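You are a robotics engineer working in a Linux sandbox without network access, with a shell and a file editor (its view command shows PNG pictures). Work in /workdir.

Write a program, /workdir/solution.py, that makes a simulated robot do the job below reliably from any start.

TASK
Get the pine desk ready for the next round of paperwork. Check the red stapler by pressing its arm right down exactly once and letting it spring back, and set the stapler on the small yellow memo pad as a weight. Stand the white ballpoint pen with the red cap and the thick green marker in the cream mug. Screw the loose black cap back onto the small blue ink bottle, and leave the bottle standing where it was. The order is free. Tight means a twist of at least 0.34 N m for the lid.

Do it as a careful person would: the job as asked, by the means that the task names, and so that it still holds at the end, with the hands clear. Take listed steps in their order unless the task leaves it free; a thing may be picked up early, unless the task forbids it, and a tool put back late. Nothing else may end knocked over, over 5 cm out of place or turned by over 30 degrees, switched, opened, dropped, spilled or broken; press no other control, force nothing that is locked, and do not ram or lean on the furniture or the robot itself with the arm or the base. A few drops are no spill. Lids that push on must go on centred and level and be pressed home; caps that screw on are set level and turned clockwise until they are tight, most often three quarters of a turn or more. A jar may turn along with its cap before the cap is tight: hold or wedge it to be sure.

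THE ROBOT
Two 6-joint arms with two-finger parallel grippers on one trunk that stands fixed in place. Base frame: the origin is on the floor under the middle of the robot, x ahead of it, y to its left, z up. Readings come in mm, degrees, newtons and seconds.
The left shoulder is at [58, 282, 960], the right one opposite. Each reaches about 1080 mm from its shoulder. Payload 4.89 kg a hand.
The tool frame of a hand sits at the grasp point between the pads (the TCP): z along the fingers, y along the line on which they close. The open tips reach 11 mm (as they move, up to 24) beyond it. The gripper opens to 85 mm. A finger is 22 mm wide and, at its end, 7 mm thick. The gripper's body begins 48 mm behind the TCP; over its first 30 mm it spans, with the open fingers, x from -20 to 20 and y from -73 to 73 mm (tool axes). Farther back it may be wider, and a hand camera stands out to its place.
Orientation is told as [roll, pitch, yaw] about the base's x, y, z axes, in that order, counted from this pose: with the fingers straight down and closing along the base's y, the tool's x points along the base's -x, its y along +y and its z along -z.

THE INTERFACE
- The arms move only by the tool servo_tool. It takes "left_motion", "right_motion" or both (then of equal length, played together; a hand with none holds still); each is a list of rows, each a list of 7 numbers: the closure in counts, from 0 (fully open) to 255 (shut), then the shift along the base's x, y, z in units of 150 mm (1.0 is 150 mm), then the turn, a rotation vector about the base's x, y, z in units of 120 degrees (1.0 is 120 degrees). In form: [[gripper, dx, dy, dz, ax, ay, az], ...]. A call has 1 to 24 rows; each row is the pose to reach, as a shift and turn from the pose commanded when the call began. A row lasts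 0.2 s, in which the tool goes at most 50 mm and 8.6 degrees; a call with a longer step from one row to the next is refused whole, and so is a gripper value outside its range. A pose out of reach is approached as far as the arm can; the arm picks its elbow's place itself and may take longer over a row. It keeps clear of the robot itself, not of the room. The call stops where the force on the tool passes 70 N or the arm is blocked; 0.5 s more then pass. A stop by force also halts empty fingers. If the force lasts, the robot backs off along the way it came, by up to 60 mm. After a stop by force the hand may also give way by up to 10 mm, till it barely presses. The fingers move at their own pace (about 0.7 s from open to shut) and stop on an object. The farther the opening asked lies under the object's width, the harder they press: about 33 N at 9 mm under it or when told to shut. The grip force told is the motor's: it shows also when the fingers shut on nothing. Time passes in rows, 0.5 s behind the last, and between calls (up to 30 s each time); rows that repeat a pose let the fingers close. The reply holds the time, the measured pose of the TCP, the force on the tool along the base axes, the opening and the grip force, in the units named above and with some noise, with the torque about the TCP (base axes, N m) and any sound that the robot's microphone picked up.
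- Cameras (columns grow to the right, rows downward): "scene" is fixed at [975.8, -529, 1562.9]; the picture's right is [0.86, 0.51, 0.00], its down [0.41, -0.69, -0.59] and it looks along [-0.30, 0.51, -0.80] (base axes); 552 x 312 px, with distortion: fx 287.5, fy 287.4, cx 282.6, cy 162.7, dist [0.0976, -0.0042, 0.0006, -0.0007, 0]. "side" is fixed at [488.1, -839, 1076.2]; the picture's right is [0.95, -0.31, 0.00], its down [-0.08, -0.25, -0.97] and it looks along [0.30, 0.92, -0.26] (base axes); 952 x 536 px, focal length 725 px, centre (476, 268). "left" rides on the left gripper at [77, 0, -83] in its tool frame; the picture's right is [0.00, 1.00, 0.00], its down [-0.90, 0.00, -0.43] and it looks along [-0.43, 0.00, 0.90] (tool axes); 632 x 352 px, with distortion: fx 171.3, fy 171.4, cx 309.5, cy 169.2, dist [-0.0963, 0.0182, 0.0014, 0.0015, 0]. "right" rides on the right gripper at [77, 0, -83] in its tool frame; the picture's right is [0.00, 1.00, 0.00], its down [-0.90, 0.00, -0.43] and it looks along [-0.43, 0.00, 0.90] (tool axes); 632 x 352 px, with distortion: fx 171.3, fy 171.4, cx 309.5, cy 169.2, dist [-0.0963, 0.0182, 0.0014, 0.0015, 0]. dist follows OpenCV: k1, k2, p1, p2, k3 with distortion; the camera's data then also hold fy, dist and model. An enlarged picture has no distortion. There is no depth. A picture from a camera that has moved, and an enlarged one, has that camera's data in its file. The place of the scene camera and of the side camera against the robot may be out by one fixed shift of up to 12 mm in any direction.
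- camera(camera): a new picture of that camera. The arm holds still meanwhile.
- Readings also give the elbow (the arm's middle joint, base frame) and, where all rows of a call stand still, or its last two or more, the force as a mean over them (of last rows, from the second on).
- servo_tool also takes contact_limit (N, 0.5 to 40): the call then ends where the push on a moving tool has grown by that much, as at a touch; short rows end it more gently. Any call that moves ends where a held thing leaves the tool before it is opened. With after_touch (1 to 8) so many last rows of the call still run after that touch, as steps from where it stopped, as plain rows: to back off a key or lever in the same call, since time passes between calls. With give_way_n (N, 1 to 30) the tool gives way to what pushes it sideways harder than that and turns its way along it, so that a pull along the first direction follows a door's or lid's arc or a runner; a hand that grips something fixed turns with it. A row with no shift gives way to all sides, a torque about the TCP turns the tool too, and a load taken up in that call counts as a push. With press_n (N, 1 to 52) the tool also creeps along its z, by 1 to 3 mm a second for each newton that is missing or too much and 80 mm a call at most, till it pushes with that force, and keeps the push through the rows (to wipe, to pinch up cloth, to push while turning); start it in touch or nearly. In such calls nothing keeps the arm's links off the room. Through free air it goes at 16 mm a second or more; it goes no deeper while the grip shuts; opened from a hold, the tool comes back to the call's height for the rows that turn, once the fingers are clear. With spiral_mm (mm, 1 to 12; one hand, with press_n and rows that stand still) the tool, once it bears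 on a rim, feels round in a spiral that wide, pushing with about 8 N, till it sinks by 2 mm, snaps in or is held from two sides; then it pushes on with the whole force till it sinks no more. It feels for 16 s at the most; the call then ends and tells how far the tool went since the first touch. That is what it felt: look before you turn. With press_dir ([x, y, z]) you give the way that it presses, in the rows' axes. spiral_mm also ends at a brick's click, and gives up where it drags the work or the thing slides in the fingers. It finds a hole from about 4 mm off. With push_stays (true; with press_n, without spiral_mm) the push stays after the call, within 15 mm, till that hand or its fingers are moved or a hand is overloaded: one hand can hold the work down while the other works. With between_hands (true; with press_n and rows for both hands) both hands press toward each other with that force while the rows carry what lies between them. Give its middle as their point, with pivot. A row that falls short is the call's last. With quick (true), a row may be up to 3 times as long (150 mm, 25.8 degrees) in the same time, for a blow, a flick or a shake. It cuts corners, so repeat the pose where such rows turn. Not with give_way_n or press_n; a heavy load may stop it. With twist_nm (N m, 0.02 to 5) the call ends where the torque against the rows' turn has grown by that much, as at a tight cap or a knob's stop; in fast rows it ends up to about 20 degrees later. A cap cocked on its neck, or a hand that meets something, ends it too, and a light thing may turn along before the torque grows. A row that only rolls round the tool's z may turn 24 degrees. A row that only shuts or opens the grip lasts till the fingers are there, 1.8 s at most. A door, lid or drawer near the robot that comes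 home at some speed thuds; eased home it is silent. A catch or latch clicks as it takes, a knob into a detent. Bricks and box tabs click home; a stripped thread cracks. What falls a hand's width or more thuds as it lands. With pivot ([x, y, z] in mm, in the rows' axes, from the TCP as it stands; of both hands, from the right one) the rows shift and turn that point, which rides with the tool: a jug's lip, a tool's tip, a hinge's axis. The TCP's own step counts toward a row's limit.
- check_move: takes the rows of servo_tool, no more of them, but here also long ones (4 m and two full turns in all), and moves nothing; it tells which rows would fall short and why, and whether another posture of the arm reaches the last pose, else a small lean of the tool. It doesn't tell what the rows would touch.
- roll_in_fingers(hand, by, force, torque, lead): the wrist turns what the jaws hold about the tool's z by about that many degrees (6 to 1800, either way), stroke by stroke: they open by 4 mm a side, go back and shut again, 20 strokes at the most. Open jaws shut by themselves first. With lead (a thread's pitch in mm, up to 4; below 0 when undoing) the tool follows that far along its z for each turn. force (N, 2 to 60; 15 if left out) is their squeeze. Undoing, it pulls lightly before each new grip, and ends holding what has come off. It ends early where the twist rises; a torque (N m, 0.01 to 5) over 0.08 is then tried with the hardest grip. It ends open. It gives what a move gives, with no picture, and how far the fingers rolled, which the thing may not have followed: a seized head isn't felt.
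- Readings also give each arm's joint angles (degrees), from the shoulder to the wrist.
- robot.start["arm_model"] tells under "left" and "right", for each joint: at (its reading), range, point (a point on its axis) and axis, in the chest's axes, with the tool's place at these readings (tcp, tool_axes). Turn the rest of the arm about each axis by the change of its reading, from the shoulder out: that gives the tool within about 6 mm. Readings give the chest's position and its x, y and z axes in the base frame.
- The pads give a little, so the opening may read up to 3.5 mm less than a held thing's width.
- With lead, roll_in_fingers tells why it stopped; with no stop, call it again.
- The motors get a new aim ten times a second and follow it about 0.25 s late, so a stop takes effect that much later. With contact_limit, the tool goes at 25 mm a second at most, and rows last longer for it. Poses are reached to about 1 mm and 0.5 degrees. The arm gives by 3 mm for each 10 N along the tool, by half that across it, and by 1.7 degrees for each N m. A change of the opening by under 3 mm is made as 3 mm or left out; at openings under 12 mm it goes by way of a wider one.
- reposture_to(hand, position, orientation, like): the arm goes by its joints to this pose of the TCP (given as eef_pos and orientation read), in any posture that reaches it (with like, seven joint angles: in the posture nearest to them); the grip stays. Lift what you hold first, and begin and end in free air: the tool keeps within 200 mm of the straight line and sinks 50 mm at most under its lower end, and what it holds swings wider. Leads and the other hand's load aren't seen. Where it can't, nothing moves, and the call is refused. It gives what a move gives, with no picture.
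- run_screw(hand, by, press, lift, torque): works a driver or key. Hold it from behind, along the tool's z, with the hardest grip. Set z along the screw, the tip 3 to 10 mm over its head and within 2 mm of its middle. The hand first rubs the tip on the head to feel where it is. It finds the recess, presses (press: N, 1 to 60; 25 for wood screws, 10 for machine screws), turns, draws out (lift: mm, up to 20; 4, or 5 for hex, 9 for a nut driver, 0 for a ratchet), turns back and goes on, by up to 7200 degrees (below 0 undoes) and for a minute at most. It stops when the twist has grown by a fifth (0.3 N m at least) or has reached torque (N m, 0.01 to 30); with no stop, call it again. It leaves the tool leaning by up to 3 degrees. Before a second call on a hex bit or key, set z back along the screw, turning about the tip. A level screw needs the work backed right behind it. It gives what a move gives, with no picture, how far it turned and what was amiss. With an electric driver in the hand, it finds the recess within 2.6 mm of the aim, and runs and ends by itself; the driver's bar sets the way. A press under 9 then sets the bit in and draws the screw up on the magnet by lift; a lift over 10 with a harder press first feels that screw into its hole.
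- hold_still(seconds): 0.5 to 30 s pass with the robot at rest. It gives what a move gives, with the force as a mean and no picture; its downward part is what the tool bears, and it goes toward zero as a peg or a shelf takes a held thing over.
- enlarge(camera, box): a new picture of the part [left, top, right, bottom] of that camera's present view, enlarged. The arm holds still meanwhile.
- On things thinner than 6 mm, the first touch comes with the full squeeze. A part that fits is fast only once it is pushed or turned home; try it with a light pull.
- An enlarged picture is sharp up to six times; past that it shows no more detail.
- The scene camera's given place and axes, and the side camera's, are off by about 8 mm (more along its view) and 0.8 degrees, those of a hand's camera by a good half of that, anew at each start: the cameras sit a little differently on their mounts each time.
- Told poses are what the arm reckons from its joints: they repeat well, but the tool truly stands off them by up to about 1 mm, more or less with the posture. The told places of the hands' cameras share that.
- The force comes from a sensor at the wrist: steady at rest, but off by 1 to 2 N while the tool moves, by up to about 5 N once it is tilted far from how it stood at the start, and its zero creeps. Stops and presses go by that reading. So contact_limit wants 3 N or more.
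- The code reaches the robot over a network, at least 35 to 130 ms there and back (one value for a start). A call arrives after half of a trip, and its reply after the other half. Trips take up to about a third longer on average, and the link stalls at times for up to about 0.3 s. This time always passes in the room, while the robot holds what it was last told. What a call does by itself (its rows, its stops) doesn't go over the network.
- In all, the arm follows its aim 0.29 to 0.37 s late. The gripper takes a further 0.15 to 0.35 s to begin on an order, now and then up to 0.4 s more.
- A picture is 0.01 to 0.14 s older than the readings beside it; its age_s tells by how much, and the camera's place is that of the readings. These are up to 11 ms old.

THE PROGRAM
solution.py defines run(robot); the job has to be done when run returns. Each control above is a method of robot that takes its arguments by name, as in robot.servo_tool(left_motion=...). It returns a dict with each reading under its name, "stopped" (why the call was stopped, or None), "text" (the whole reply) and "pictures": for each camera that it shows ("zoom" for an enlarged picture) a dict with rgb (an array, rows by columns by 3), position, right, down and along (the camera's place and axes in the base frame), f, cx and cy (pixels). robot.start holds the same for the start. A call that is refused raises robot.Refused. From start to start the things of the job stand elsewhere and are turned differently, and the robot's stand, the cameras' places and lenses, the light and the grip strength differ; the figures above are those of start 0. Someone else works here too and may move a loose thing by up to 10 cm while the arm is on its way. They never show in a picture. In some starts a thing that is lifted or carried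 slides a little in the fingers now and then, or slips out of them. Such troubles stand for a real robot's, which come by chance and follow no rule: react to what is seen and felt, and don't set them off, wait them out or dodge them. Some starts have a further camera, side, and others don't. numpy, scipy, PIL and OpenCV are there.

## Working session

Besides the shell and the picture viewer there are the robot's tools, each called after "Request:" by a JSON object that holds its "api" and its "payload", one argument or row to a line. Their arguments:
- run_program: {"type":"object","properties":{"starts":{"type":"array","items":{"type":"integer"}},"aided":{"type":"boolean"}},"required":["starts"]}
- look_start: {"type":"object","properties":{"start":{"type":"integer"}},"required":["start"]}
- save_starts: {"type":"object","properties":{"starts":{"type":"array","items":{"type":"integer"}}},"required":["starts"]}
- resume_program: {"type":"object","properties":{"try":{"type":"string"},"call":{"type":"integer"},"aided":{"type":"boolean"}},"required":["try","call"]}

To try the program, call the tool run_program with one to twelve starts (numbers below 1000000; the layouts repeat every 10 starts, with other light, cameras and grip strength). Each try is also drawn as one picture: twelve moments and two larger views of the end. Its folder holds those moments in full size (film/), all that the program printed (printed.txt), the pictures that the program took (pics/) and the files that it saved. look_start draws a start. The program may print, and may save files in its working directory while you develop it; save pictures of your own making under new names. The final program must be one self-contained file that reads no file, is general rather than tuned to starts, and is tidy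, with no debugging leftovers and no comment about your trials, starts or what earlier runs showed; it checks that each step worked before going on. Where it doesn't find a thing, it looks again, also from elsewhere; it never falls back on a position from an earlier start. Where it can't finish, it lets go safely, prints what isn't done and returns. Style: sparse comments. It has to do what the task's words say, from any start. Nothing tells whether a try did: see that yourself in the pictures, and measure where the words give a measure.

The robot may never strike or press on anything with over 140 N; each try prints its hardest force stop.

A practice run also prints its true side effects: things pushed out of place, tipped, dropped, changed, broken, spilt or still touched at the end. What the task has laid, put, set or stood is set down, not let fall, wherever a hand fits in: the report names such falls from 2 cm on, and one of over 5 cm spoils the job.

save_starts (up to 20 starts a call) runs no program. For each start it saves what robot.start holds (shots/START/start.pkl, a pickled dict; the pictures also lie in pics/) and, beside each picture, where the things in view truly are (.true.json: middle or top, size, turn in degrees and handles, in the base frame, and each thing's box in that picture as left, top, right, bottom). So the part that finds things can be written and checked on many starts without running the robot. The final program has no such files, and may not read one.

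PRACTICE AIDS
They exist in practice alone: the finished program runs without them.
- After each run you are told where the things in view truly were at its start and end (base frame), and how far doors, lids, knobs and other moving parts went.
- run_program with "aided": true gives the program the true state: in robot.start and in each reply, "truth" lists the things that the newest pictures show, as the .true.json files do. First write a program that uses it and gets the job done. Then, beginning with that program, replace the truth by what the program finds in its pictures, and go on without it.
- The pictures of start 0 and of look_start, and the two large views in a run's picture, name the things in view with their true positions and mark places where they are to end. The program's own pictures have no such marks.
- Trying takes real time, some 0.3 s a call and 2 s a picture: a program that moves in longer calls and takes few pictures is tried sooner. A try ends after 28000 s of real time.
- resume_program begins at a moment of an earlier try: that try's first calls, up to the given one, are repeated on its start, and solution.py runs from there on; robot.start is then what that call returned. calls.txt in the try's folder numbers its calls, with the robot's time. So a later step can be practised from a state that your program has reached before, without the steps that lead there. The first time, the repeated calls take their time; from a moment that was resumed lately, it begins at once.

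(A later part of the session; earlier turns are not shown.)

```bash
cd /workdir && ./ev 013
```

```text
== 013_start5
[128 221] EVENT slide marker [ 4.2 -2.4 3.3] tilt 58 z [750, 875] w 31.2 down [ 0.6 -0. 0.8]
[145 248] EVENT slide ballpoint pen [ 1.3 -0.9 4.9] tilt 150 z [750, 875] w 25.3 down [0.8 0. 0.6]
== 013_start3
[13 20] EVENT moved letter [1024, 516, 813] [ 1. 10. 7.] yaw 0 tilt 90 last seen 13
[13 20] EVENT moved letter [1025, 526, 820] [ 1. 10. 8.] yaw 0 tilt 90 last seen 13
[14 20] EVENT moved letter [1026, 536, 828] [ -2. -20. -15.] yaw 0 tilt 90 last seen 13
[14 20] EVENT moved letter [1024, 516, 813] [ 1. 10. 7.] yaw 0 tilt 90 last seen 14
[14 20] EVENT moved letter [1025, 526, 820] [ 1. 10. 8.] yaw 0 tilt 90 last seen 14
[21 31] EVENT moved letter [1026, 536, 828] [ -2. -20. -15.] yaw 0 tilt 90 last seen 14
[21 31] EVENT moved letter [1024, 516, 813] [ 1. 10. 7.] yaw 0 tilt 90 last seen 21
[21 31] EVENT moved letter [1025, 526, 820] [ 1. 10. 8.] yaw 0 tilt 90 last seen 21
[21 31] EVENT moved notebook [1028, 553, 835] [ 2. 11. 5.] yaw 0 tilt 0 last seen 21
[22 31] EVENT moved letter [1026, 536, 828] [ -2. -20. -15.] yaw 0 tilt 90 last seen 21
[22 31] EVENT moved letter [1024, 516, 813] [ 1. 10. 7.] yaw 0 tilt 90 last seen 22
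[22 31] EVENT moved letter [1025, 526, 820] [ 1. 10. 8.] yaw 0 tilt 90 last seen 22
[22 31] EVENT moved notebook [1030, 564, 840] [ -2. -11. -5.] yaw 0 tilt 0 last seen 21
[22 31] EVENT moved notebook [1028, 553, 835] [ 2. 11. 5.] yaw 0 tilt 0 last seen 22
[33 69] EVENT moved letter [1026, 536, 828] [ -2. -20. -15.] yaw 0 tilt 90 last seen 22
[33 69] EVENT moved letter [1024, 516, 813] [ 1. 10. 7.] yaw 0 tilt 90 last seen 33
[34 69] EVENT moved letter [1025, 526, 820] [ -1. -10. -7.] yaw 0 tilt 90 last seen 33
[34 69] EVENT moved letter [1024, 516, 813] [ 1. 10. 7.] yaw 0 tilt 90 last seen 34
[35 70] EVENT moved letter [1025, 526, 820] [ -1. -10. -7.] yaw 0 tilt 90 last seen 34
[80 143] EVENT moved letter [1024, 516, 813] [ 1. 10. 7.] yaw 0 tilt 90 last seen 80
[81 144] EVENT moved letter [1025, 526, 820] [ -1. -10. -7.] yaw 0 tilt 90 last seen 80
[81 144] EVENT moved letter [1024, 516, 813] [ 1. 10. 7.] yaw 0 tilt 90 last seen 81
[82 146] EVENT moved letter [1025, 526, 820] [ -1. -10. -7.] yaw 0 tilt 90 last seen 81
[82 146] EVENT moved letter [1024, 516, 813] [ 1. 10. 7.] yaw 0 tilt 90 last seen 82
[83 150] EVENT moved letter [1025, 526, 820] [ -1. -10. -7.] yaw 0 tilt 90 last seen 82
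[83 150] EVENT moved letter [1024, 516, 813] [ 1. 10. 7.] yaw 0 tilt 90 last seen 83
[83 150] EVENT moved letter [1025, 526, 820] [ 1. 10. 8.] yaw 0 tilt 90 last seen 83
[129 219] EVENT slide marker [ 2.2 0.2 -0.4] tilt 68 z [872, 1005] w 16.4 down [0.8 0. 0.6]
[135 229] EVENT slide marker [4.5 2.4 1.5] tilt 57 z [766, 891] w 31.1 down [0.8 0. 0.6]
[152 256] EVENT slide ballpoint pen [-0.4 -2.9 4.2] tilt 154 z [766, 894] w 25.9 down [0.8 0. 0.6]
== 013_start8
[158 260] EVENT slide marker [ 3.8 -2.4 2.6] tilt 57 z [750, 874] w 31.3 down [ 0.8 -0. 0.6]
[175 287] EVENT slide ballpoint pen [ 1.3 -3.3 3.5] tilt 148 z [750, 873] w 25.2 down [0.8 0. 0.6]
== 013_start4
[13 20] EVENT moved letter [972, 570, 802] [ 0. 10. 7.] yaw 0 tilt 90 last seen 13
[13 20] EVENT moved letter [972, 580, 809] [ 1. 10. 8.] yaw 0 tilt 90 last seen 13
[14 20] EVENT moved letter [973, 590, 817] [ -1. -20. -15.] yaw 0 tilt 90 last seen 13
[14 20] EVENT moved letter [972, 570, 802] [ 0. 10. 7.] yaw 0 tilt 90 last seen 14
[14 20] EVENT moved letter [972, 580, 809] [ 1. 10. 8.] yaw 0 tilt 90 last seen 14
[21 31] EVENT moved letter [973, 590, 817] [ -1. -20. -15.] yaw 0 tilt 90 last seen 14
[21 31] EVENT moved letter [972, 570, 802] [ 0. 10. 7.] yaw 0 tilt 90 last seen 21
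[21 31] EVENT moved letter [972, 580, 809] [ 1. 10. 8.] yaw 0 tilt 90 last seen 21
[22 31] EVENT moved letter [973, 590, 817] [ -1. -20. -15.] yaw 0 tilt 90 last seen 21
[22 31] EVENT moved letter [972, 570, 802] [ 0. 10. 7.] yaw 0 tilt 90 last seen 22
[22 31] EVENT moved letter [972, 580, 809] [ 1. 10. 8.] yaw 0 tilt 90 last seen 22
[33 68] EVENT moved letter [973, 590, 817] [ -1. -20. -15.] yaw 0 tilt 90 last seen 22
[33 68] EVENT moved letter [972, 570, 802] [ 0. 10. 7.] yaw 0 tilt 90 last seen 33
[33 68] EVENT moved letter [972, 580, 809] [ 1. 10. 8.] yaw 0 tilt 90 last seen 33
[33 68] EVENT moved notebook [973, 607, 824] [ 0. 11. 5.] yaw 0 tilt 0 last seen 33
[34 68] EVENT moved letter [973, 590, 817] [ -1. -20. -15.] yaw 0 tilt 90 last seen 33
[34 68] EVENT moved letter [972, 570, 802] [ 0. 10. 7.] yaw 0 tilt 90 last seen 34
[34 68] EVENT moved letter [972, 580, 809] [ 1. 10. 8.] yaw 0 tilt 90 last seen 34
[34 68] EVENT moved notebook [973, 618, 829] [ 0. -11. -5.] yaw 0 tilt 0 last seen 33
[34 68] EVENT moved notebook [973, 607, 824] [ 0. 11. 5.] yaw 0 tilt 0 last seen 34
[35 70] EVENT moved letter [973, 590, 817] [ -1. -20. -15.] yaw 0 tilt 90 last seen 34
[35 70] EVENT moved letter [972, 570, 802] [ 0. 10. 7.] yaw 0 tilt 90 last seen 35
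[35 70] EVENT moved letter [972, 580, 809] [ 1. 10. 8.] yaw 0 tilt 90 last seen 35
[35 70] EVENT moved notebook [973, 618, 829] [ 0. -11. -5.] yaw 0 tilt 0 last seen 34
[36 71] EVENT moved letter [973, 590, 817] [ -1. -20. -15.] yaw 0 tilt 90 last seen 35
[36 71] EVENT moved letter [972, 570, 802] [ 0. 10. 7.] yaw 0 tilt 90 last seen 36
[36 71] EVENT moved letter [972, 580, 809] [ 1. 10. 8.] yaw 0 tilt 90 last seen 36
[37 72] EVENT moved letter [973, 590, 817] [ -1. -20. -15.] yaw 0 tilt 90 last seen 36
[37 72] EVENT moved letter [972, 570, 802] [ 0. 10. 7.] yaw 0 tilt 90 last seen 37
[37 72] EVENT moved letter [972, 580, 809] [ 1. 10. 8.] yaw 0 tilt 90 last seen 37
[38 73] EVENT moved letter [973, 590, 817] [ -1. -20. -15.] yaw 0 tilt 90 last seen 37
[38 73] EVENT moved letter [972, 570, 802] [ 0. 10. 7.] yaw 0 tilt 90 last seen 38
[38 73] EVENT moved letter [972, 580, 809] [ 1. 10. 8.] yaw 0 tilt 90 last seen 38
[39 74] EVENT moved letter [973, 590, 817] [ -1. -20. -15.] yaw 0 tilt 90 last seen 38
[39 74] EVENT moved letter [972, 570, 802] [ 0. 10. 7.] yaw 0 tilt 90 last seen 39
[39 74] EVENT moved letter [972, 580, 809] [ 1. 10. 8.] yaw 0 tilt 90 last seen 39
[40 74] EVENT moved letter [973, 590, 817] [ -1. -20. -15.] yaw 0 tilt 90 last seen 39
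[40 74] EVENT moved letter [972, 570, 802] [ 0. 10. 7.] yaw 0 tilt 90 last seen 40
[40 74] EVENT moved letter [972, 580, 809] [ 1. 10. 8.] yaw 0 tilt 90 last seen 40
[41 76] EVENT moved letter [973, 590, 817] [ -1. -20. -15.] yaw 0 tilt 90 last seen 40
[41 76] EVENT moved letter [972, 570, 802] [ 0. 10. 7.] yaw 0 tilt 90 last seen 41
[41 76] EVENT moved letter [972, 580, 809] [ 1. 10. 8.] yaw 0 tilt 90 last seen 41
[42 76] EVENT moved letter [973, 590, 817] [ -1. -20. -15.] yaw 0 tilt 90 last seen 41
[42 76] EVENT moved letter [972, 570, 802] [ 0. 10. 7.] yaw 0 tilt 90 last seen 42
[42 76] EVENT moved letter [972, 580, 809] [ 1. 10. 8.] yaw 0 tilt 90 last seen 42
[43 77] EVENT moved letter [973, 590, 817] [ -1. -20. -15.] yaw 0 tilt 90 last seen 42
[43 77] EVENT moved letter [972, 570, 802] [ 0. 10. 7.] yaw 0 tilt 90 last seen 43
[43 77] EVENT moved letter [972, 580, 809] [ 1. 10. 8.] yaw 0 tilt 90 last seen 43
[44 78] EVENT moved letter [973, 590, 817] [ -1. -20. -15.] yaw 0 tilt 90 last seen 43
[44 78] EVENT moved letter [972, 570, 802] [ 0. 10. 7.] yaw 0 tilt 90 last seen 44
[44 78] EVENT moved letter [972, 580, 809] [ 1. 10. 8.] yaw 0 tilt 90 last seen 44
[45 80] EVENT moved letter [973, 590, 817] [ -1. -20. -15.] yaw 0 tilt 90 last seen 44
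[45 80] EVENT moved letter [972, 570, 802] [ 0. 10. 7.] yaw 0 tilt 90 last seen 45
[45 80] EVENT moved letter [972, 580, 809] [ 1. 10. 8.] yaw 0 tilt 90 last seen 45
[46 81] EVENT moved letter [973, 590, 817] [ -1. -20. -15.] yaw 0 tilt 90 last seen 45
[46 81] EVENT moved letter [972, 570, 802] [ 0. 10. 7.] yaw 0 tilt 90 last seen 46
[46 81] EVENT moved letter [972, 580, 809] [ 1. 10. 8.] yaw 0 tilt 90 last seen 46
[47 81] EVENT moved letter [973, 590, 817] [ -1. -20. -15.] yaw 0 tilt 90 last seen 46
[47 81] EVENT moved letter [972, 570, 802] [ 0. 10. 7.] yaw 0 tilt 90 last seen 47
[47 81] EVENT moved letter [972, 580, 809] [ 1. 10. 8.] yaw 0 tilt 90 last seen 47
[48 82] EVENT moved letter [973, 590, 817] [ -1. -20. -15.] yaw 0 tilt 90 last seen 47
[48 82] EVENT moved letter [972, 570, 802] [ 0. 10. 7.] yaw 0 tilt 90 last seen 48
[48 82] EVENT moved letter [972, 580, 809] [ 1. 10. 8.] yaw 0 tilt 90 last seen 48
[49 82] EVENT moved letter [973, 590, 817] [ -1. -20. -15.] yaw 0 tilt 90 last seen 48
[49 82] EVENT moved letter [972, 570, 802] [ 0. 10. 7.] yaw 0 tilt 90 last seen 49
[49 82] EVENT moved letter [972, 580, 809] [ 1. 10. 8.] yaw 0 tilt 90 last seen 49
[50 84] EVENT moved letter [973, 590, 817] [ -1. -20. -15.] yaw 0 tilt 90 last seen 49
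[50 84] EVENT moved letter [972, 570, 802] [ 0. 10. 7.] yaw 0 tilt 90 last seen 50
[50 84] EVENT moved letter [972, 580, 809] [ 1. 10. 8.] yaw 0 tilt 90 last seen 50
[51 88] EVENT moved letter [973, 590, 817] [ -1. -20. -15.] yaw 0 tilt 90 last seen 50
[51 88] EVENT moved letter [972, 570, 802] [ 0. 10. 7.] yaw 0 tilt 90 last seen 51
[51 88] EVENT moved letter [972, 580, 809] [ 1. 10. 8.] yaw 0 tilt 90 last seen 51
[52 89] EVENT moved letter [973, 590, 817] [ -1. -20. -15.] yaw 0 tilt 90 last seen 51
[52 89] EVENT moved letter [972, 570, 802] [ 0. 10. 7.] yaw 0 tilt 90 last seen 52
[52 89] EVENT moved letter [972, 580, 809] [ 1. 10. 8.] yaw 0 tilt 90 last seen 52
[53 90] EVENT moved letter [973, 590, 817] [ -1. -20. -15.] yaw 0 tilt 90 last seen 52
[53 90] EVENT moved letter [972, 570, 802] [ 0. 10. 7.] yaw 0 tilt 90 last seen 53
[53 90] EVENT moved letter [972, 580, 809] [ 1. 10. 8.] yaw 0 tilt 90 last seen 53
[54 94] EVENT moved letter [973, 590, 817] [ -1. -20. -15.] yaw 0 tilt 90 last seen 53
[54 94] EVENT moved letter [972, 570, 802] [ 0. 10. 7.] yaw 0 tilt 90 last seen 54
[54 94] EVENT moved letter [972, 580, 809] [ 1. 10. 8.] yaw 0 tilt 90 last seen 54
[55 96] EVENT moved letter [973, 590, 817] [ -1. -20. -15.] yaw 0 tilt 90 last seen 54
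[55 96] EVENT moved letter [972, 570, 802] [ 0. 10. 7.] yaw 0 tilt 90 last seen 55
[55 96] EVENT moved letter [972, 580, 809] [ 1. 10. 8.] yaw 0 tilt 90 last seen 55
[56 97] EVENT moved letter [973, 590, 817] [ -1. -20. -15.] yaw 0 tilt 90 last seen 55
[56 97] EVENT moved letter [972, 570, 802] [ 0. 10. 7.] yaw 0 tilt 90 last seen 56
[56 97] EVENT moved letter [972, 580, 809] [ 1. 10. 8.] yaw 0 tilt 90 last seen 56
[57 101] EVENT moved letter [973, 590, 817] [ -1. -20. -15.] yaw 0 tilt 90 last seen 56
[57 101] EVENT moved letter [972, 570, 802] [ 0. 10. 7.] yaw 0 tilt 90 last seen 57
[57 101] EVENT moved letter [972, 580, 809] [ 1. 10. 8.] yaw 0 tilt 90 last seen 57
[58 102] EVENT moved letter [973, 590, 817] [ -1. -20. -15.] yaw 0 tilt 90 last seen 57
[58 102] EVENT moved letter [972, 570, 802] [ 0. 10. 7.] yaw 0 tilt 90 last seen 58
[58 102] EVENT moved letter [972, 580, 809] [ 1. 10. 8.] yaw 0 tilt 90 last seen 58
[59 103] EVENT moved letter [973, 590, 817] [ -1. -20. -15.] yaw 0 tilt 90 last seen 58
[59 103] EVENT moved letter [972, 570, 802] [ 0. 10. 7.] yaw 0 tilt 90 last seen 59
[59 103] EVENT moved letter [972, 580, 809] [ 1. 10. 8.] yaw 0 tilt 90 last seen 59
[60 105] EVENT moved letter [973, 590, 817] [ -1. -20. -15.] yaw 0 tilt 90 last seen 59
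[60 105] EVENT moved letter [972, 570, 802] [ 0. 10. 7.] yaw 0 tilt 90 last seen 60
[60 105] EVENT moved letter [972, 580, 809] [ 1. 10. 8.] yaw 0 tilt 90 last seen 60
[61 106] EVENT moved letter [973, 590, 817] [ -1. -20. -15.] yaw 0 tilt 90 last seen 60
[61 106] EVENT moved letter [972, 570, 802] [ 0. 10. 7.] yaw 0 tilt 90 last seen 61
[61 106] EVENT moved letter [972, 580, 809] [ 1. 10. 8.] yaw 0 tilt 90 last seen 61
[62 108] EVENT moved letter [973, 590, 817] [ -1. -20. -15.] yaw 0 tilt 90 last seen 61
[62 108] EVENT moved letter [972, 570, 802] [ 0. 10. 7.] yaw 0 tilt 90 last seen 62
[62 108] EVENT moved letter [972, 580, 809] [ 1. 10. 8.] yaw 0 tilt 90 last seen 62
[63 108] EVENT moved letter [973, 590, 817] [ -1. -20. -15.] yaw 0 tilt 90 last seen 62
[63 108] EVENT moved letter [972, 570, 802] [ 0. 10. 7.] yaw 0 tilt 90 last seen 63
[63 108] EVENT moved letter [972, 580, 809] [ 1. 10. 8.] yaw 0 tilt 90 last seen 63
[63 108] EVENT moved notebook [973, 607, 824] [ 0. 11. 5.] yaw 0 tilt 0 last seen 63
[64 109] EVENT moved letter [973, 590, 817] [ -1. -20. -15.] yaw 0 tilt 90 last seen 63
[64 109] EVENT moved letter [972, 570, 802] [ 0. 10. 7.] yaw 0 tilt 90 last seen 64
[64 109] EVENT moved letter [972, 580, 809] [ 1. 10. 8.] yaw 0 tilt 90 last seen 64
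[64 109] EVENT moved notebook [973, 618, 829] [ 0. -11. -5.] yaw 0 tilt 0 last seen 63
[65 113] EVENT moved letter [973, 590, 817] [ -1. -20. -15.] yaw 0 tilt 90 last seen 64
[65 113] EVENT moved letter [972, 570, 802] [ 0. 10. 7.] yaw 0 tilt 90 last seen 65
[65 113] EVENT moved letter [972, 580, 809] [ 1. 10. 8.] yaw 0 tilt 90 last seen 65
[66 113] EVENT moved letter [973, 590, 817] [ -1. -20. -15.] yaw 0 tilt 90 last seen 65
[66 113] EVENT moved letter [972, 570, 802] [ 0. 10. 7.] yaw 0 tilt 90 last seen 66
[66 113] EVENT moved letter [972, 580, 809] [ 1. 10. 8.] yaw 0 tilt 90 last seen 66
[67 115] EVENT moved letter [973, 590, 817] [ -1. -20. -15.] yaw 0 tilt 90 last seen 66
[67 115] EVENT moved letter [972, 570, 802] [ 0. 10. 7.] yaw 0 tilt 90 last seen 67
[67 115] EVENT moved letter [972, 580, 809] [ 1. 10. 8.] yaw 0 tilt 90 last seen 67
[68 116] EVENT moved letter [973, 590, 817] [ -1. -20. -15.] yaw 0 tilt 90 last seen 67
[68 116] EVENT moved letter [972, 570, 802] [ 0. 10. 7.] yaw 0 tilt 90 last seen 68
[68 116] EVENT moved letter [972, 580, 809] [ 1. 10. 8.] yaw 0 tilt 90 last seen 68
[69 118] EVENT moved letter [973, 590, 817] [ -1. -20. -15.] yaw 0 tilt 90 last seen 68
[69 118] EVENT moved letter [972, 570, 802] [ 0. 10. 7.] yaw 0 tilt 90 last seen 69
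[69 118] EVENT moved letter [972, 580, 809] [ 1. 10. 8.] yaw 0 tilt 90 last seen 69
[70 118] EVENT moved letter [973, 590, 817] [ -1. -20. -15.] yaw 0 tilt 90 last seen 69
[70 118] EVENT moved letter [972, 570, 802] [ 0. 10. 7.] yaw 0 tilt 90 last seen 70
[70 118] EVENT moved letter [972, 580, 809] [ 1. 10. 8.] yaw 0 tilt 90 last seen 70
[71 120] EVENT moved letter [973, 590, 817] [ -1. -20. -15.] yaw 0 tilt 90 last seen 70
[71 120] EVENT moved letter [972, 570, 802] [ 0. 10. 7.] yaw 0 tilt 90 last seen 71
[71 120] EVENT moved letter [972, 580, 809] [ 1. 10. 8.] yaw 0 tilt 90 last seen 71
[72 120] EVENT moved letter [973, 590, 817] [ -1. -20. -15.] yaw 0 tilt 90 last seen 71
[72 120] EVENT moved letter [972, 570, 802] [ 0. 10. 7.] yaw 0 tilt 90 last seen 72
[72 120] EVENT moved letter [972, 580, 809] [ 1. 10. 8.] yaw 0 tilt 90 last seen 72
[73 122] EVENT moved letter [973, 590, 817] [ -1. -20. -15.] yaw 0 tilt 90 last seen 72
[73 122] EVENT moved letter [972, 570, 802] [ 0. 10. 7.] yaw 0 tilt 90 last seen 73
[73 122] EVENT moved letter [972, 580, 809] [ 1. 10. 8.] yaw 0 tilt 90 last seen 73
[74 124] EVENT moved letter [973, 590, 817] [ -1. -20. -15.] yaw 0 tilt 90 last seen 73
[74 124] EVENT moved letter [972, 570, 802] [ 0. 10. 7.] yaw 0 tilt 90 last seen 74
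< truncated lines 181-802 >
[34 70] EVENT moved letter [972, 627, 810] [ 1. 10. 7.] yaw 0 tilt 90 last seen 34
[34 70] EVENT moved letter [973, 637, 817] [ 0. 10. 8.] yaw 0 tilt 90 last seen 34
[35 72] EVENT moved letter [973, 647, 825] [ -1. -20. -15.] yaw 0 tilt 90 last seen 34
[35 72] EVENT moved letter [972, 627, 810] [ 1. 10. 7.] yaw 0 tilt 90 last seen 35
[35 72] EVENT moved letter [973, 637, 817] [ 0. 10. 8.] yaw 0 tilt 90 last seen 35
[36 73] EVENT moved letter [973, 647, 825] [ -1. -20. -15.] yaw 0 tilt 90 last seen 35
[36 73] EVENT moved letter [972, 627, 810] [ 1. 10. 7.] yaw 0 tilt 90 last seen 36
[36 73] EVENT moved letter [973, 637, 817] [ 0. 10. 8.] yaw 0 tilt 90 last seen 36
[37 74] EVENT moved letter [973, 647, 825] [ -1. -20. -15.] yaw 0 tilt 90 last seen 36
[37 74] EVENT moved letter [972, 627, 810] [ 1. 10. 7.] yaw 0 tilt 90 last seen 37
[37 74] EVENT moved letter [973, 637, 817] [ 0. 10. 8.] yaw 0 tilt 90 last seen 37
[38 75] EVENT moved letter [973, 647, 825] [ -1. -20. -15.] yaw 0 tilt 90 last seen 37
[38 75] EVENT moved letter [972, 627, 810] [ 1. 10. 7.] yaw 0 tilt 90 last seen 38
[38 75] EVENT moved letter [973, 637, 817] [ 0. 10. 8.] yaw 0 tilt 90 last seen 38
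[39 76] EVENT moved letter [973, 647, 825] [ -1. -20. -15.] yaw 0 tilt 90 last seen 38
[39 76] EVENT moved letter [972, 627, 810] [ 1. 10. 7.] yaw 0 tilt 90 last seen 39
[39 76] EVENT moved letter [973, 637, 817] [ 0. 10. 8.] yaw 0 tilt 90 last seen 39
[40 76] EVENT moved letter [973, 647, 825] [ -1. -20. -15.] yaw 0 tilt 90 last seen 39
[40 76] EVENT moved letter [972, 627, 810] [ 1. 10. 7.] yaw 0 tilt 90 last seen 40
[40 76] EVENT moved letter [973, 637, 817] [ 0. 10. 8.] yaw 0 tilt 90 last seen 40
[41 78] EVENT moved letter [973, 647, 825] [ -1. -20. -15.] yaw 0 tilt 90 last seen 40
[41 78] EVENT moved letter [972, 627, 810] [ 1. 10. 7.] yaw 0 tilt 90 last seen 41
[41 78] EVENT moved letter [973, 637, 817] [ 0. 10. 8.] yaw 0 tilt 90 last seen 41
[42 78] EVENT moved letter [973, 647, 825] [ -1. -20. -15.] yaw 0 tilt 90 last seen 41
[42 78] EVENT moved letter [972, 627, 810] [ 1. 10. 7.] yaw 0 tilt 90 last seen 42
[42 78] EVENT moved letter [973, 637, 817] [ 0. 10. 8.] yaw 0 tilt 90 last seen 42
[43 79] EVENT moved letter [973, 647, 825] [ -1. -20. -15.] yaw 0 tilt 90 last seen 42
[43 79] EVENT moved letter [972, 627, 810] [ 1. 10. 7.] yaw 0 tilt 90 last seen 43
[43 79] EVENT moved letter [973, 637, 817] [ 0. 10. 8.] yaw 0 tilt 90 last seen 43
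[44 80] EVENT moved letter [973, 647, 825] [ -1. -20. -15.] yaw 0 tilt 90 last seen 43
[44 80] EVENT moved letter [972, 627, 810] [ 1. 10. 7.] yaw 0 tilt 90 last seen 44
[44 80] EVENT moved letter [973, 637, 817] [ 0. 10. 8.] yaw 0 tilt 90 last seen 44
[45 81] EVENT moved letter [973, 647, 825] [ -1. -20. -15.] yaw 0 tilt 90 last seen 44
[45 81] EVENT moved letter [972, 627, 810] [ 1. 10. 7.] yaw 0 tilt 90 last seen 45
[45 81] EVENT moved letter [973, 637, 817] [ 0. 10. 8.] yaw 0 tilt 90 last seen 45
[46 83] EVENT moved letter [973, 647, 825] [ -1. -20. -15.] yaw 0 tilt 90 last seen 45
[46 83] EVENT moved letter [972, 627, 810] [ 1. 10. 7.] yaw 0 tilt 90 last seen 46
[46 83] EVENT moved letter [973, 637, 817] [ 0. 10. 8.] yaw 0 tilt 90 last seen 46
[47 83] EVENT moved letter [973, 647, 825] [ -1. -20. -15.] yaw 0 tilt 90 last seen 46
[47 83] EVENT moved letter [972, 627, 810] [ 1. 10. 7.] yaw 0 tilt 90 last seen 47
[47 83] EVENT moved letter [973, 637, 817] [ 0. 10. 8.] yaw 0 tilt 90 last seen 47
[48 84] EVENT moved letter [973, 647, 825] [ -1. -20. -15.] yaw 0 tilt 90 last seen 47
[48 84] EVENT moved letter [972, 627, 810] [ 1. 10. 7.] yaw 0 tilt 90 last seen 48
[48 84] EVENT moved letter [973, 637, 817] [ 0. 10. 8.] yaw 0 tilt 90 last seen 48
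[49 84] EVENT moved letter [973, 647, 825] [ -1. -20. -15.] yaw 0 tilt 90 last seen 48
[49 84] EVENT moved letter [972, 627, 810] [ 1. 10. 7.] yaw 0 tilt 90 last seen 49
[49 84] EVENT moved letter [973, 637, 817] [ 0. 10. 8.] yaw 0 tilt 90 last seen 49
[50 86] EVENT moved letter [973, 647, 825] [ -1. -20. -15.] yaw 0 tilt 90 last seen 49
[50 86] EVENT moved letter [972, 627, 810] [ 1. 10. 7.] yaw 0 tilt 90 last seen 50
[50 86] EVENT moved letter [973, 637, 817] [ 0. 10. 8.] yaw 0 tilt 90 last seen 50
[51 87] EVENT moved letter [973, 647, 825] [ -1. -20. -15.] yaw 0 tilt 90 last seen 50
[51 87] EVENT moved letter [972, 627, 810] [ 1. 10. 7.] yaw 0 tilt 90 last seen 51
[51 87] EVENT moved letter [973, 637, 817] [ 0. 10. 8.] yaw 0 tilt 90 last seen 51
[52 88] EVENT moved letter [973, 647, 825] [ -1. -20. -15.] yaw 0 tilt 90 last seen 51
[52 88] EVENT moved letter [972, 627, 810] [ 1. 10. 7.] yaw 0 tilt 90 last seen 52
[52 88] EVENT moved letter [973, 637, 817] [ 0. 10. 8.] yaw 0 tilt 90 last seen 52
[53 89] EVENT moved letter [973, 647, 825] [ -1. -20. -15.] yaw 0 tilt 90 last seen 52
[53 89] EVENT moved letter [972, 627, 810] [ 1. 10. 7.] yaw 0 tilt 90 last seen 53
[53 89] EVENT moved letter [973, 637, 817] [ 0. 10. 8.] yaw 0 tilt 90 last seen 53
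[54 89] EVENT moved letter [973, 647, 825] [ -1. -20. -15.] yaw 0 tilt 90 last seen 53
[54 89] EVENT moved letter [972, 627, 810] [ 1. 10. 7.] yaw 0 tilt 90 last seen 54
[54 89] EVENT moved letter [973, 637, 817] [ 0. 10. 8.] yaw 0 tilt 90 last seen 54
[55 90] EVENT moved letter [973, 647, 825] [ -1. -20. -15.] yaw 0 tilt 90 last seen 54
[55 90] EVENT moved letter [972, 627, 810] [ 1. 10. 7.] yaw 0 tilt 90 last seen 55
[55 90] EVENT moved letter [973, 637, 817] [ 0. 10. 8.] yaw 0 tilt 90 last seen 55
[56 90] EVENT moved letter [973, 647, 825] [ -1. -20. -15.] yaw 0 tilt 90 last seen 55
[56 90] EVENT moved letter [972, 627, 810] [ 1. 10. 7.] yaw 0 tilt 90 last seen 56
[56 90] EVENT moved letter [973, 637, 817] [ 0. 10. 8.] yaw 0 tilt 90 last seen 56
[57 92] EVENT moved letter [973, 647, 825] [ -1. -20. -15.] yaw 0 tilt 90 last seen 56
[57 92] EVENT moved letter [972, 627, 810] [ 1. 10. 7.] yaw 0 tilt 90 last seen 57
[57 92] EVENT moved letter [973, 637, 817] [ 0. 10. 8.] yaw 0 tilt 90 last seen 57
[58 93] EVENT moved letter [973, 647, 825] [ -1. -20. -15.] yaw 0 tilt 90 last seen 57
[58 93] EVENT moved letter [972, 627, 810] [ 1. 10. 7.] yaw 0 tilt 90 last seen 58
[58 93] EVENT moved letter [973, 637, 817] [ 0. 10. 8.] yaw 0 tilt 90 last seen 58
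[59 94] EVENT moved letter [973, 647, 825] [ -1. -20. -15.] yaw 0 tilt 90 last seen 58
[59 94] EVENT moved letter [972, 627, 810] [ 1. 10. 7.] yaw 0 tilt 90 last seen 59
[59 94] EVENT moved letter [973, 637, 817] [ 0. 10. 8.] yaw 0 tilt 90 last seen 59
[60 95] EVENT moved letter [973, 647, 825] [ -1. -20. -15.] yaw 0 tilt 90 last seen 59
[60 95] EVENT moved letter [972, 627, 810] [ 1. 10. 7.] yaw 0 tilt 90 last seen 60
[60 95] EVENT moved letter [973, 637, 817] [ 0. 10. 8.] yaw 0 tilt 90 last seen 60
[61 95] EVENT moved letter [973, 647, 825] [ -1. -20. -15.] yaw 0 tilt 90 last seen 60
[61 95] EVENT moved letter [972, 627, 810] [ 1. 10. 7.] yaw 0 tilt 90 last seen 61
[61 95] EVENT moved letter [973, 637, 817] [ 0. 10. 8.] yaw 0 tilt 90 last seen 61
[62 97] EVENT moved letter [973, 647, 825] [ -1. -20. -15.] yaw 0 tilt 90 last seen 61
[62 97] EVENT moved letter [972, 627, 810] [ 1. 10. 7.] yaw 0 tilt 90 last seen 62
[62 97] EVENT moved letter [973, 637, 817] [ 0. 10. 8.] yaw 0 tilt 90 last seen 62
[63 97] EVENT moved letter [973, 647, 825] [ -1. -20. -15.] yaw 0 tilt 90 last seen 62
[63 97] EVENT moved letter [972, 627, 810] [ 1. 10. 7.] yaw 0 tilt 90 last seen 63
[63 97] EVENT moved letter [973, 637, 817] [ 0. 10. 8.] yaw 0 tilt 90 last seen 63
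[64 99] EVENT moved letter [973, 647, 825] [ -1. -20. -15.] yaw 0 tilt 90 last seen 63
[64 99] EVENT moved letter [972, 627, 810] [ 1. 10. 7.] yaw 0 tilt 90 last seen 64
[64 99] EVENT moved letter [973, 637, 817] [ 0. 10. 8.] yaw 0 tilt 90 last seen 64
[65 103] EVENT moved letter [973, 647, 825] [ -1. -20. -15.] yaw 0 tilt 90 last seen 64
[65 103] EVENT moved letter [972, 627, 810] [ 1. 10. 7.] yaw 0 tilt 90 last seen 65
[65 103] EVENT moved letter [973, 637, 817] [ 0. 10. 8.] yaw 0 tilt 90 last seen 65
[66 104] EVENT moved letter [973, 647, 825] [ -1. -20. -15.] yaw 0 tilt 90 last seen 65
[66 104] EVENT moved letter [972, 627, 810] [ 1. 10. 7.] yaw 0 tilt 90 last seen 66
[66 104] EVENT moved letter [973, 637, 817] [ 0. 10. 8.] yaw 0 tilt 90 last seen 66
[67 106] EVENT moved letter [973, 647, 825] [ -1. -20. -15.] yaw 0 tilt 90 last seen 66
[67 106] EVENT moved letter [972, 627, 810] [ 1. 10. 7.] yaw 0 tilt 90 last seen 67
[67 106] EVENT moved letter [973, 637, 817] [ 0. 10. 8.] yaw 0 tilt 90 last seen 67
[68 109] EVENT moved letter [973, 647, 825] [ -1. -20. -15.] yaw 0 tilt 90 last seen 67
[68 109] EVENT moved letter [972, 627, 810] [ 1. 10. 7.] yaw 0 tilt 90 last seen 68
[68 109] EVENT moved letter [973, 637, 817] [ 0. 10. 8.] yaw 0 tilt 90 last seen 68
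[69 111] EVENT moved letter [973, 647, 825] [ -1. -20. -15.] yaw 0 tilt 90 last seen 68
[69 111] EVENT moved letter [972, 627, 810] [ 1. 10. 7.] yaw 0 tilt 90 last seen 69
[69 111] EVENT moved letter [973, 637, 817] [ 0. 10. 8.] yaw 0 tilt 90 last seen 69
[70 113] EVENT moved letter [973, 647, 825] [ -1. -20. -15.] yaw 0 tilt 90 last seen 69
[70 113] EVENT moved letter [972, 627, 810] [ 1. 10. 7.] yaw 0 tilt 90 last seen 70
[70 113] EVENT moved letter [973, 637, 817] [ 0. 10. 8.] yaw 0 tilt 90 last seen 70
[71 117] EVENT moved letter [973, 647, 825] [ -1. -20. -15.] yaw 0 tilt 90 last seen 70
[71 117] EVENT moved letter [972, 627, 810] [ 1. 10. 7.] yaw 0 tilt 90 last seen 71
[71 117] EVENT moved letter [973, 637, 817] [ 0. 10. 8.] yaw 0 tilt 90 last seen 71
[72 118] EVENT moved letter [973, 647, 825] [ -1. -20. -15.] yaw 0 tilt 90 last seen 71
[72 118] EVENT moved letter [972, 627, 810] [ 1. 10. 7.] yaw 0 tilt 90 last seen 72
[72 118] EVENT moved letter [973, 637, 817] [ 0. 10. 8.] yaw 0 tilt 90 last seen 72
[73 119] EVENT moved letter [973, 647, 825] [ -1. -20. -15.] yaw 0 tilt 90 last seen 72
[73 119] EVENT moved letter [972, 627, 810] [ 1. 10. 7.] yaw 0 tilt 90 last seen 73
[73 119] EVENT moved letter [973, 637, 817] [ 0. 10. 8.] yaw 0 tilt 90 last seen 73
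[74 121] EVENT moved letter [973, 647, 825] [ -1. -20. -15.] yaw 0 tilt 90 last seen 73
[74 121] EVENT moved letter [972, 627, 810] [ 1. 10. 7.] yaw 0 tilt 90 last seen 74
[74 121] EVENT moved letter [973, 637, 817] [ 0. 10. 8.] yaw 0 tilt 90 last seen 74
[75 122] EVENT moved letter [973, 647, 825] [ -1. -20. -15.] yaw 0 tilt 90 last seen 74
[75 122] EVENT moved letter [972, 627, 810] [ 1. 10. 7.] yaw 0 tilt 90 last seen 75
[75 122] EVENT moved letter [973, 637, 817] [ 0. 10. 8.] yaw 0 tilt 90 last seen 75
[76 124] EVENT moved letter [973, 647, 825] [ -1. -20. -15.] yaw 0 tilt 90 last seen 75
[76 124] EVENT moved letter [972, 627, 810] [ 1. 10. 7.] yaw 0 tilt 90 last seen 76
[76 124] EVENT moved letter [973, 637, 817] [ 0. 10. 8.] yaw 0 tilt 90 last seen 76
[77 124] EVENT moved letter [973, 647, 825] [ -1. -20. -15.] yaw 0 tilt 90 last seen 76
[77 124] EVENT moved letter [972, 627, 810] [ 1. 10. 7.] yaw 0 tilt 90 last seen 77
[77 124] EVENT moved letter [973, 637, 817] [ 0. 10. 8.] yaw 0 tilt 90 last seen 77
[78 126] EVENT moved letter [973, 647, 825] [ -1. -20. -15.] yaw 0 tilt 90 last seen 77
[78 126] EVENT moved letter [972, 627, 810] [ 1. 10. 7.] yaw 0 tilt 90 last seen 78
[78 126] EVENT moved letter [973, 637, 817] [ 0. 10. 8.] yaw 0 tilt 90 last seen 78
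[79 130] EVENT moved letter [973, 647, 825] [ -1. -20. -15.] yaw 0 tilt 90 last seen 78
[79 130] EVENT moved letter [972, 627, 810] [ 1. 10. 7.] yaw 0 tilt 90 last seen 79
[80 130] EVENT moved letter [973, 637, 817] [ -1. -10. -7.] yaw 0 tilt 90 last seen 79
[80 130] EVENT moved letter [972, 627, 810] [ 1. 10. 7.] yaw 0 tilt 90 last seen 80
[81 132] EVENT moved letter [973, 637, 817] [ -1. -10. -7.] yaw 0 tilt 90 last seen 80
[81 132] EVENT moved letter [972, 627, 810] [ 1. 10. 7.] yaw 0 tilt 90 last seen 81
[82 133] EVENT moved letter [973, 637, 817] [ -1. -10. -7.] yaw 0 tilt 90 last seen 81
[82 133] EVENT moved letter [972, 627, 810] [ 1. 10. 7.] yaw 0 tilt 90 last seen 82
[82 133] EVENT moved letter [973, 637, 817] [ 0. 10. 8.] yaw 0 tilt 90 last seen 82
[112 185] EVENT moved letter [973, 647, 825] [ -1. -20. -15.] yaw 0 tilt 90 last seen 82
[112 185] EVENT moved letter [972, 627, 810] [ 1. 10. 7.] yaw 0 tilt 90 last seen 112
[120 200] EVENT moved letter [973, 637, 817] [ -1. -10. -7.] yaw 0 tilt 90 last seen 112
[120 200] EVENT moved letter [972, 627, 810] [ 1. 10. 7.] yaw 0 tilt 90 last seen 120
[120 200] EVENT moved letter [973, 637, 817] [ 0. 10. 8.] yaw 0 tilt 90 last seen 120
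[121 200] EVENT moved letter [973, 647, 825] [ -1. -20. -15.] yaw 0 tilt 90 last seen 120
[121 200] EVENT moved letter [972, 627, 810] [ 1. 10. 7.] yaw 0 tilt 90 last seen 121
[121 200] EVENT moved letter [973, 637, 817] [ 0. 10. 8.] yaw 0 tilt 90 last seen 121
[122 202] EVENT moved letter [973, 647, 825] [ -1. -20. -15.] yaw 0 tilt 90 last seen 121
[122 202] EVENT moved letter [972, 627, 810] [ 1. 10. 7.] yaw 0 tilt 90 last seen 122
[123 202] EVENT moved letter [973, 637, 817] [ -1. -10. -7.] yaw 0 tilt 90 last seen 122
[123 202] EVENT moved letter [972, 627, 810] [ 1. 10. 7.] yaw 0 tilt 90 last seen 123
[124 204] EVENT moved letter [973, 637, 817] [ -1. -10. -7.] yaw 0 tilt 90 last seen 123
[124 204] EVENT moved letter [972, 627, 810] [ 1. 10. 7.] yaw 0 tilt 90 last seen 124
[125 205] EVENT moved letter [973, 637, 817] [ -1. -10. -7.] yaw 0 tilt 90 last seen 124
[125 205] EVENT moved letter [972, 627, 810] [ 1. 10. 7.] yaw 0 tilt 90 last seen 125
[125 205] EVENT moved letter [973, 637, 817] [ 0. 10. 8.] yaw 0 tilt 90 last seen 125
[126 207] EVENT moved letter [973, 647, 825] [ -1. -20. -15.] yaw 0 tilt 90 last seen 125
[126 207] EVENT moved letter [972, 627, 810] [ 1. 10. 7.] yaw 0 tilt 90 last seen 126
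[126 207] EVENT moved letter [973, 637, 817] [ 0. 10. 8.] yaw 0 tilt 90 last seen 126
[127 207] EVENT moved letter [973, 647, 825] [ -1. -20. -15.] yaw 0 tilt 90 last seen 126
[127 207] EVENT moved letter [972, 627, 810] [ 1. 10. 7.] yaw 0 tilt 90 last seen 127
[127 207] EVENT moved letter [973, 637, 817] [ 0. 10. 8.] yaw 0 tilt 90 last seen 127
[152 244] ! servo_tool [stopped in row 3 (left hand): the held thing left the tool; the commanded pose is now the measured one]
[152 244] FAILED the left arm was stopped: stopped in row 3 (left hand): the held thing left the tool; the commanded pose is now the measured one
[170 269] FAILED the fingers did not close on the stapler
[184 292] FAILED the fingers did not close on the stapler
[196 312] EVENT moved stapler [879, 37, 773] [-74. 32. 0.] yaw 1 tilt 0 last seen 195
[198 314] FAILED the fingers did not close on the stapler
[217 346] EVENT slide marker [-1.5 -1.2 3.1] tilt 73 z [867, 1003] w 14.8 down [0.8 0. 0.6]
[221 352] EVENT slide marker [-0.4 0.8 1.6] tilt 72 z [762, 897] w 29.2 down [0.8 0. 0.6]
[238 382] EVENT slide ballpoint pen [ 4.9 12.7 5. ] tilt 146 z [762, 884] w 23.9 down [0.8 0. 0.6]
```

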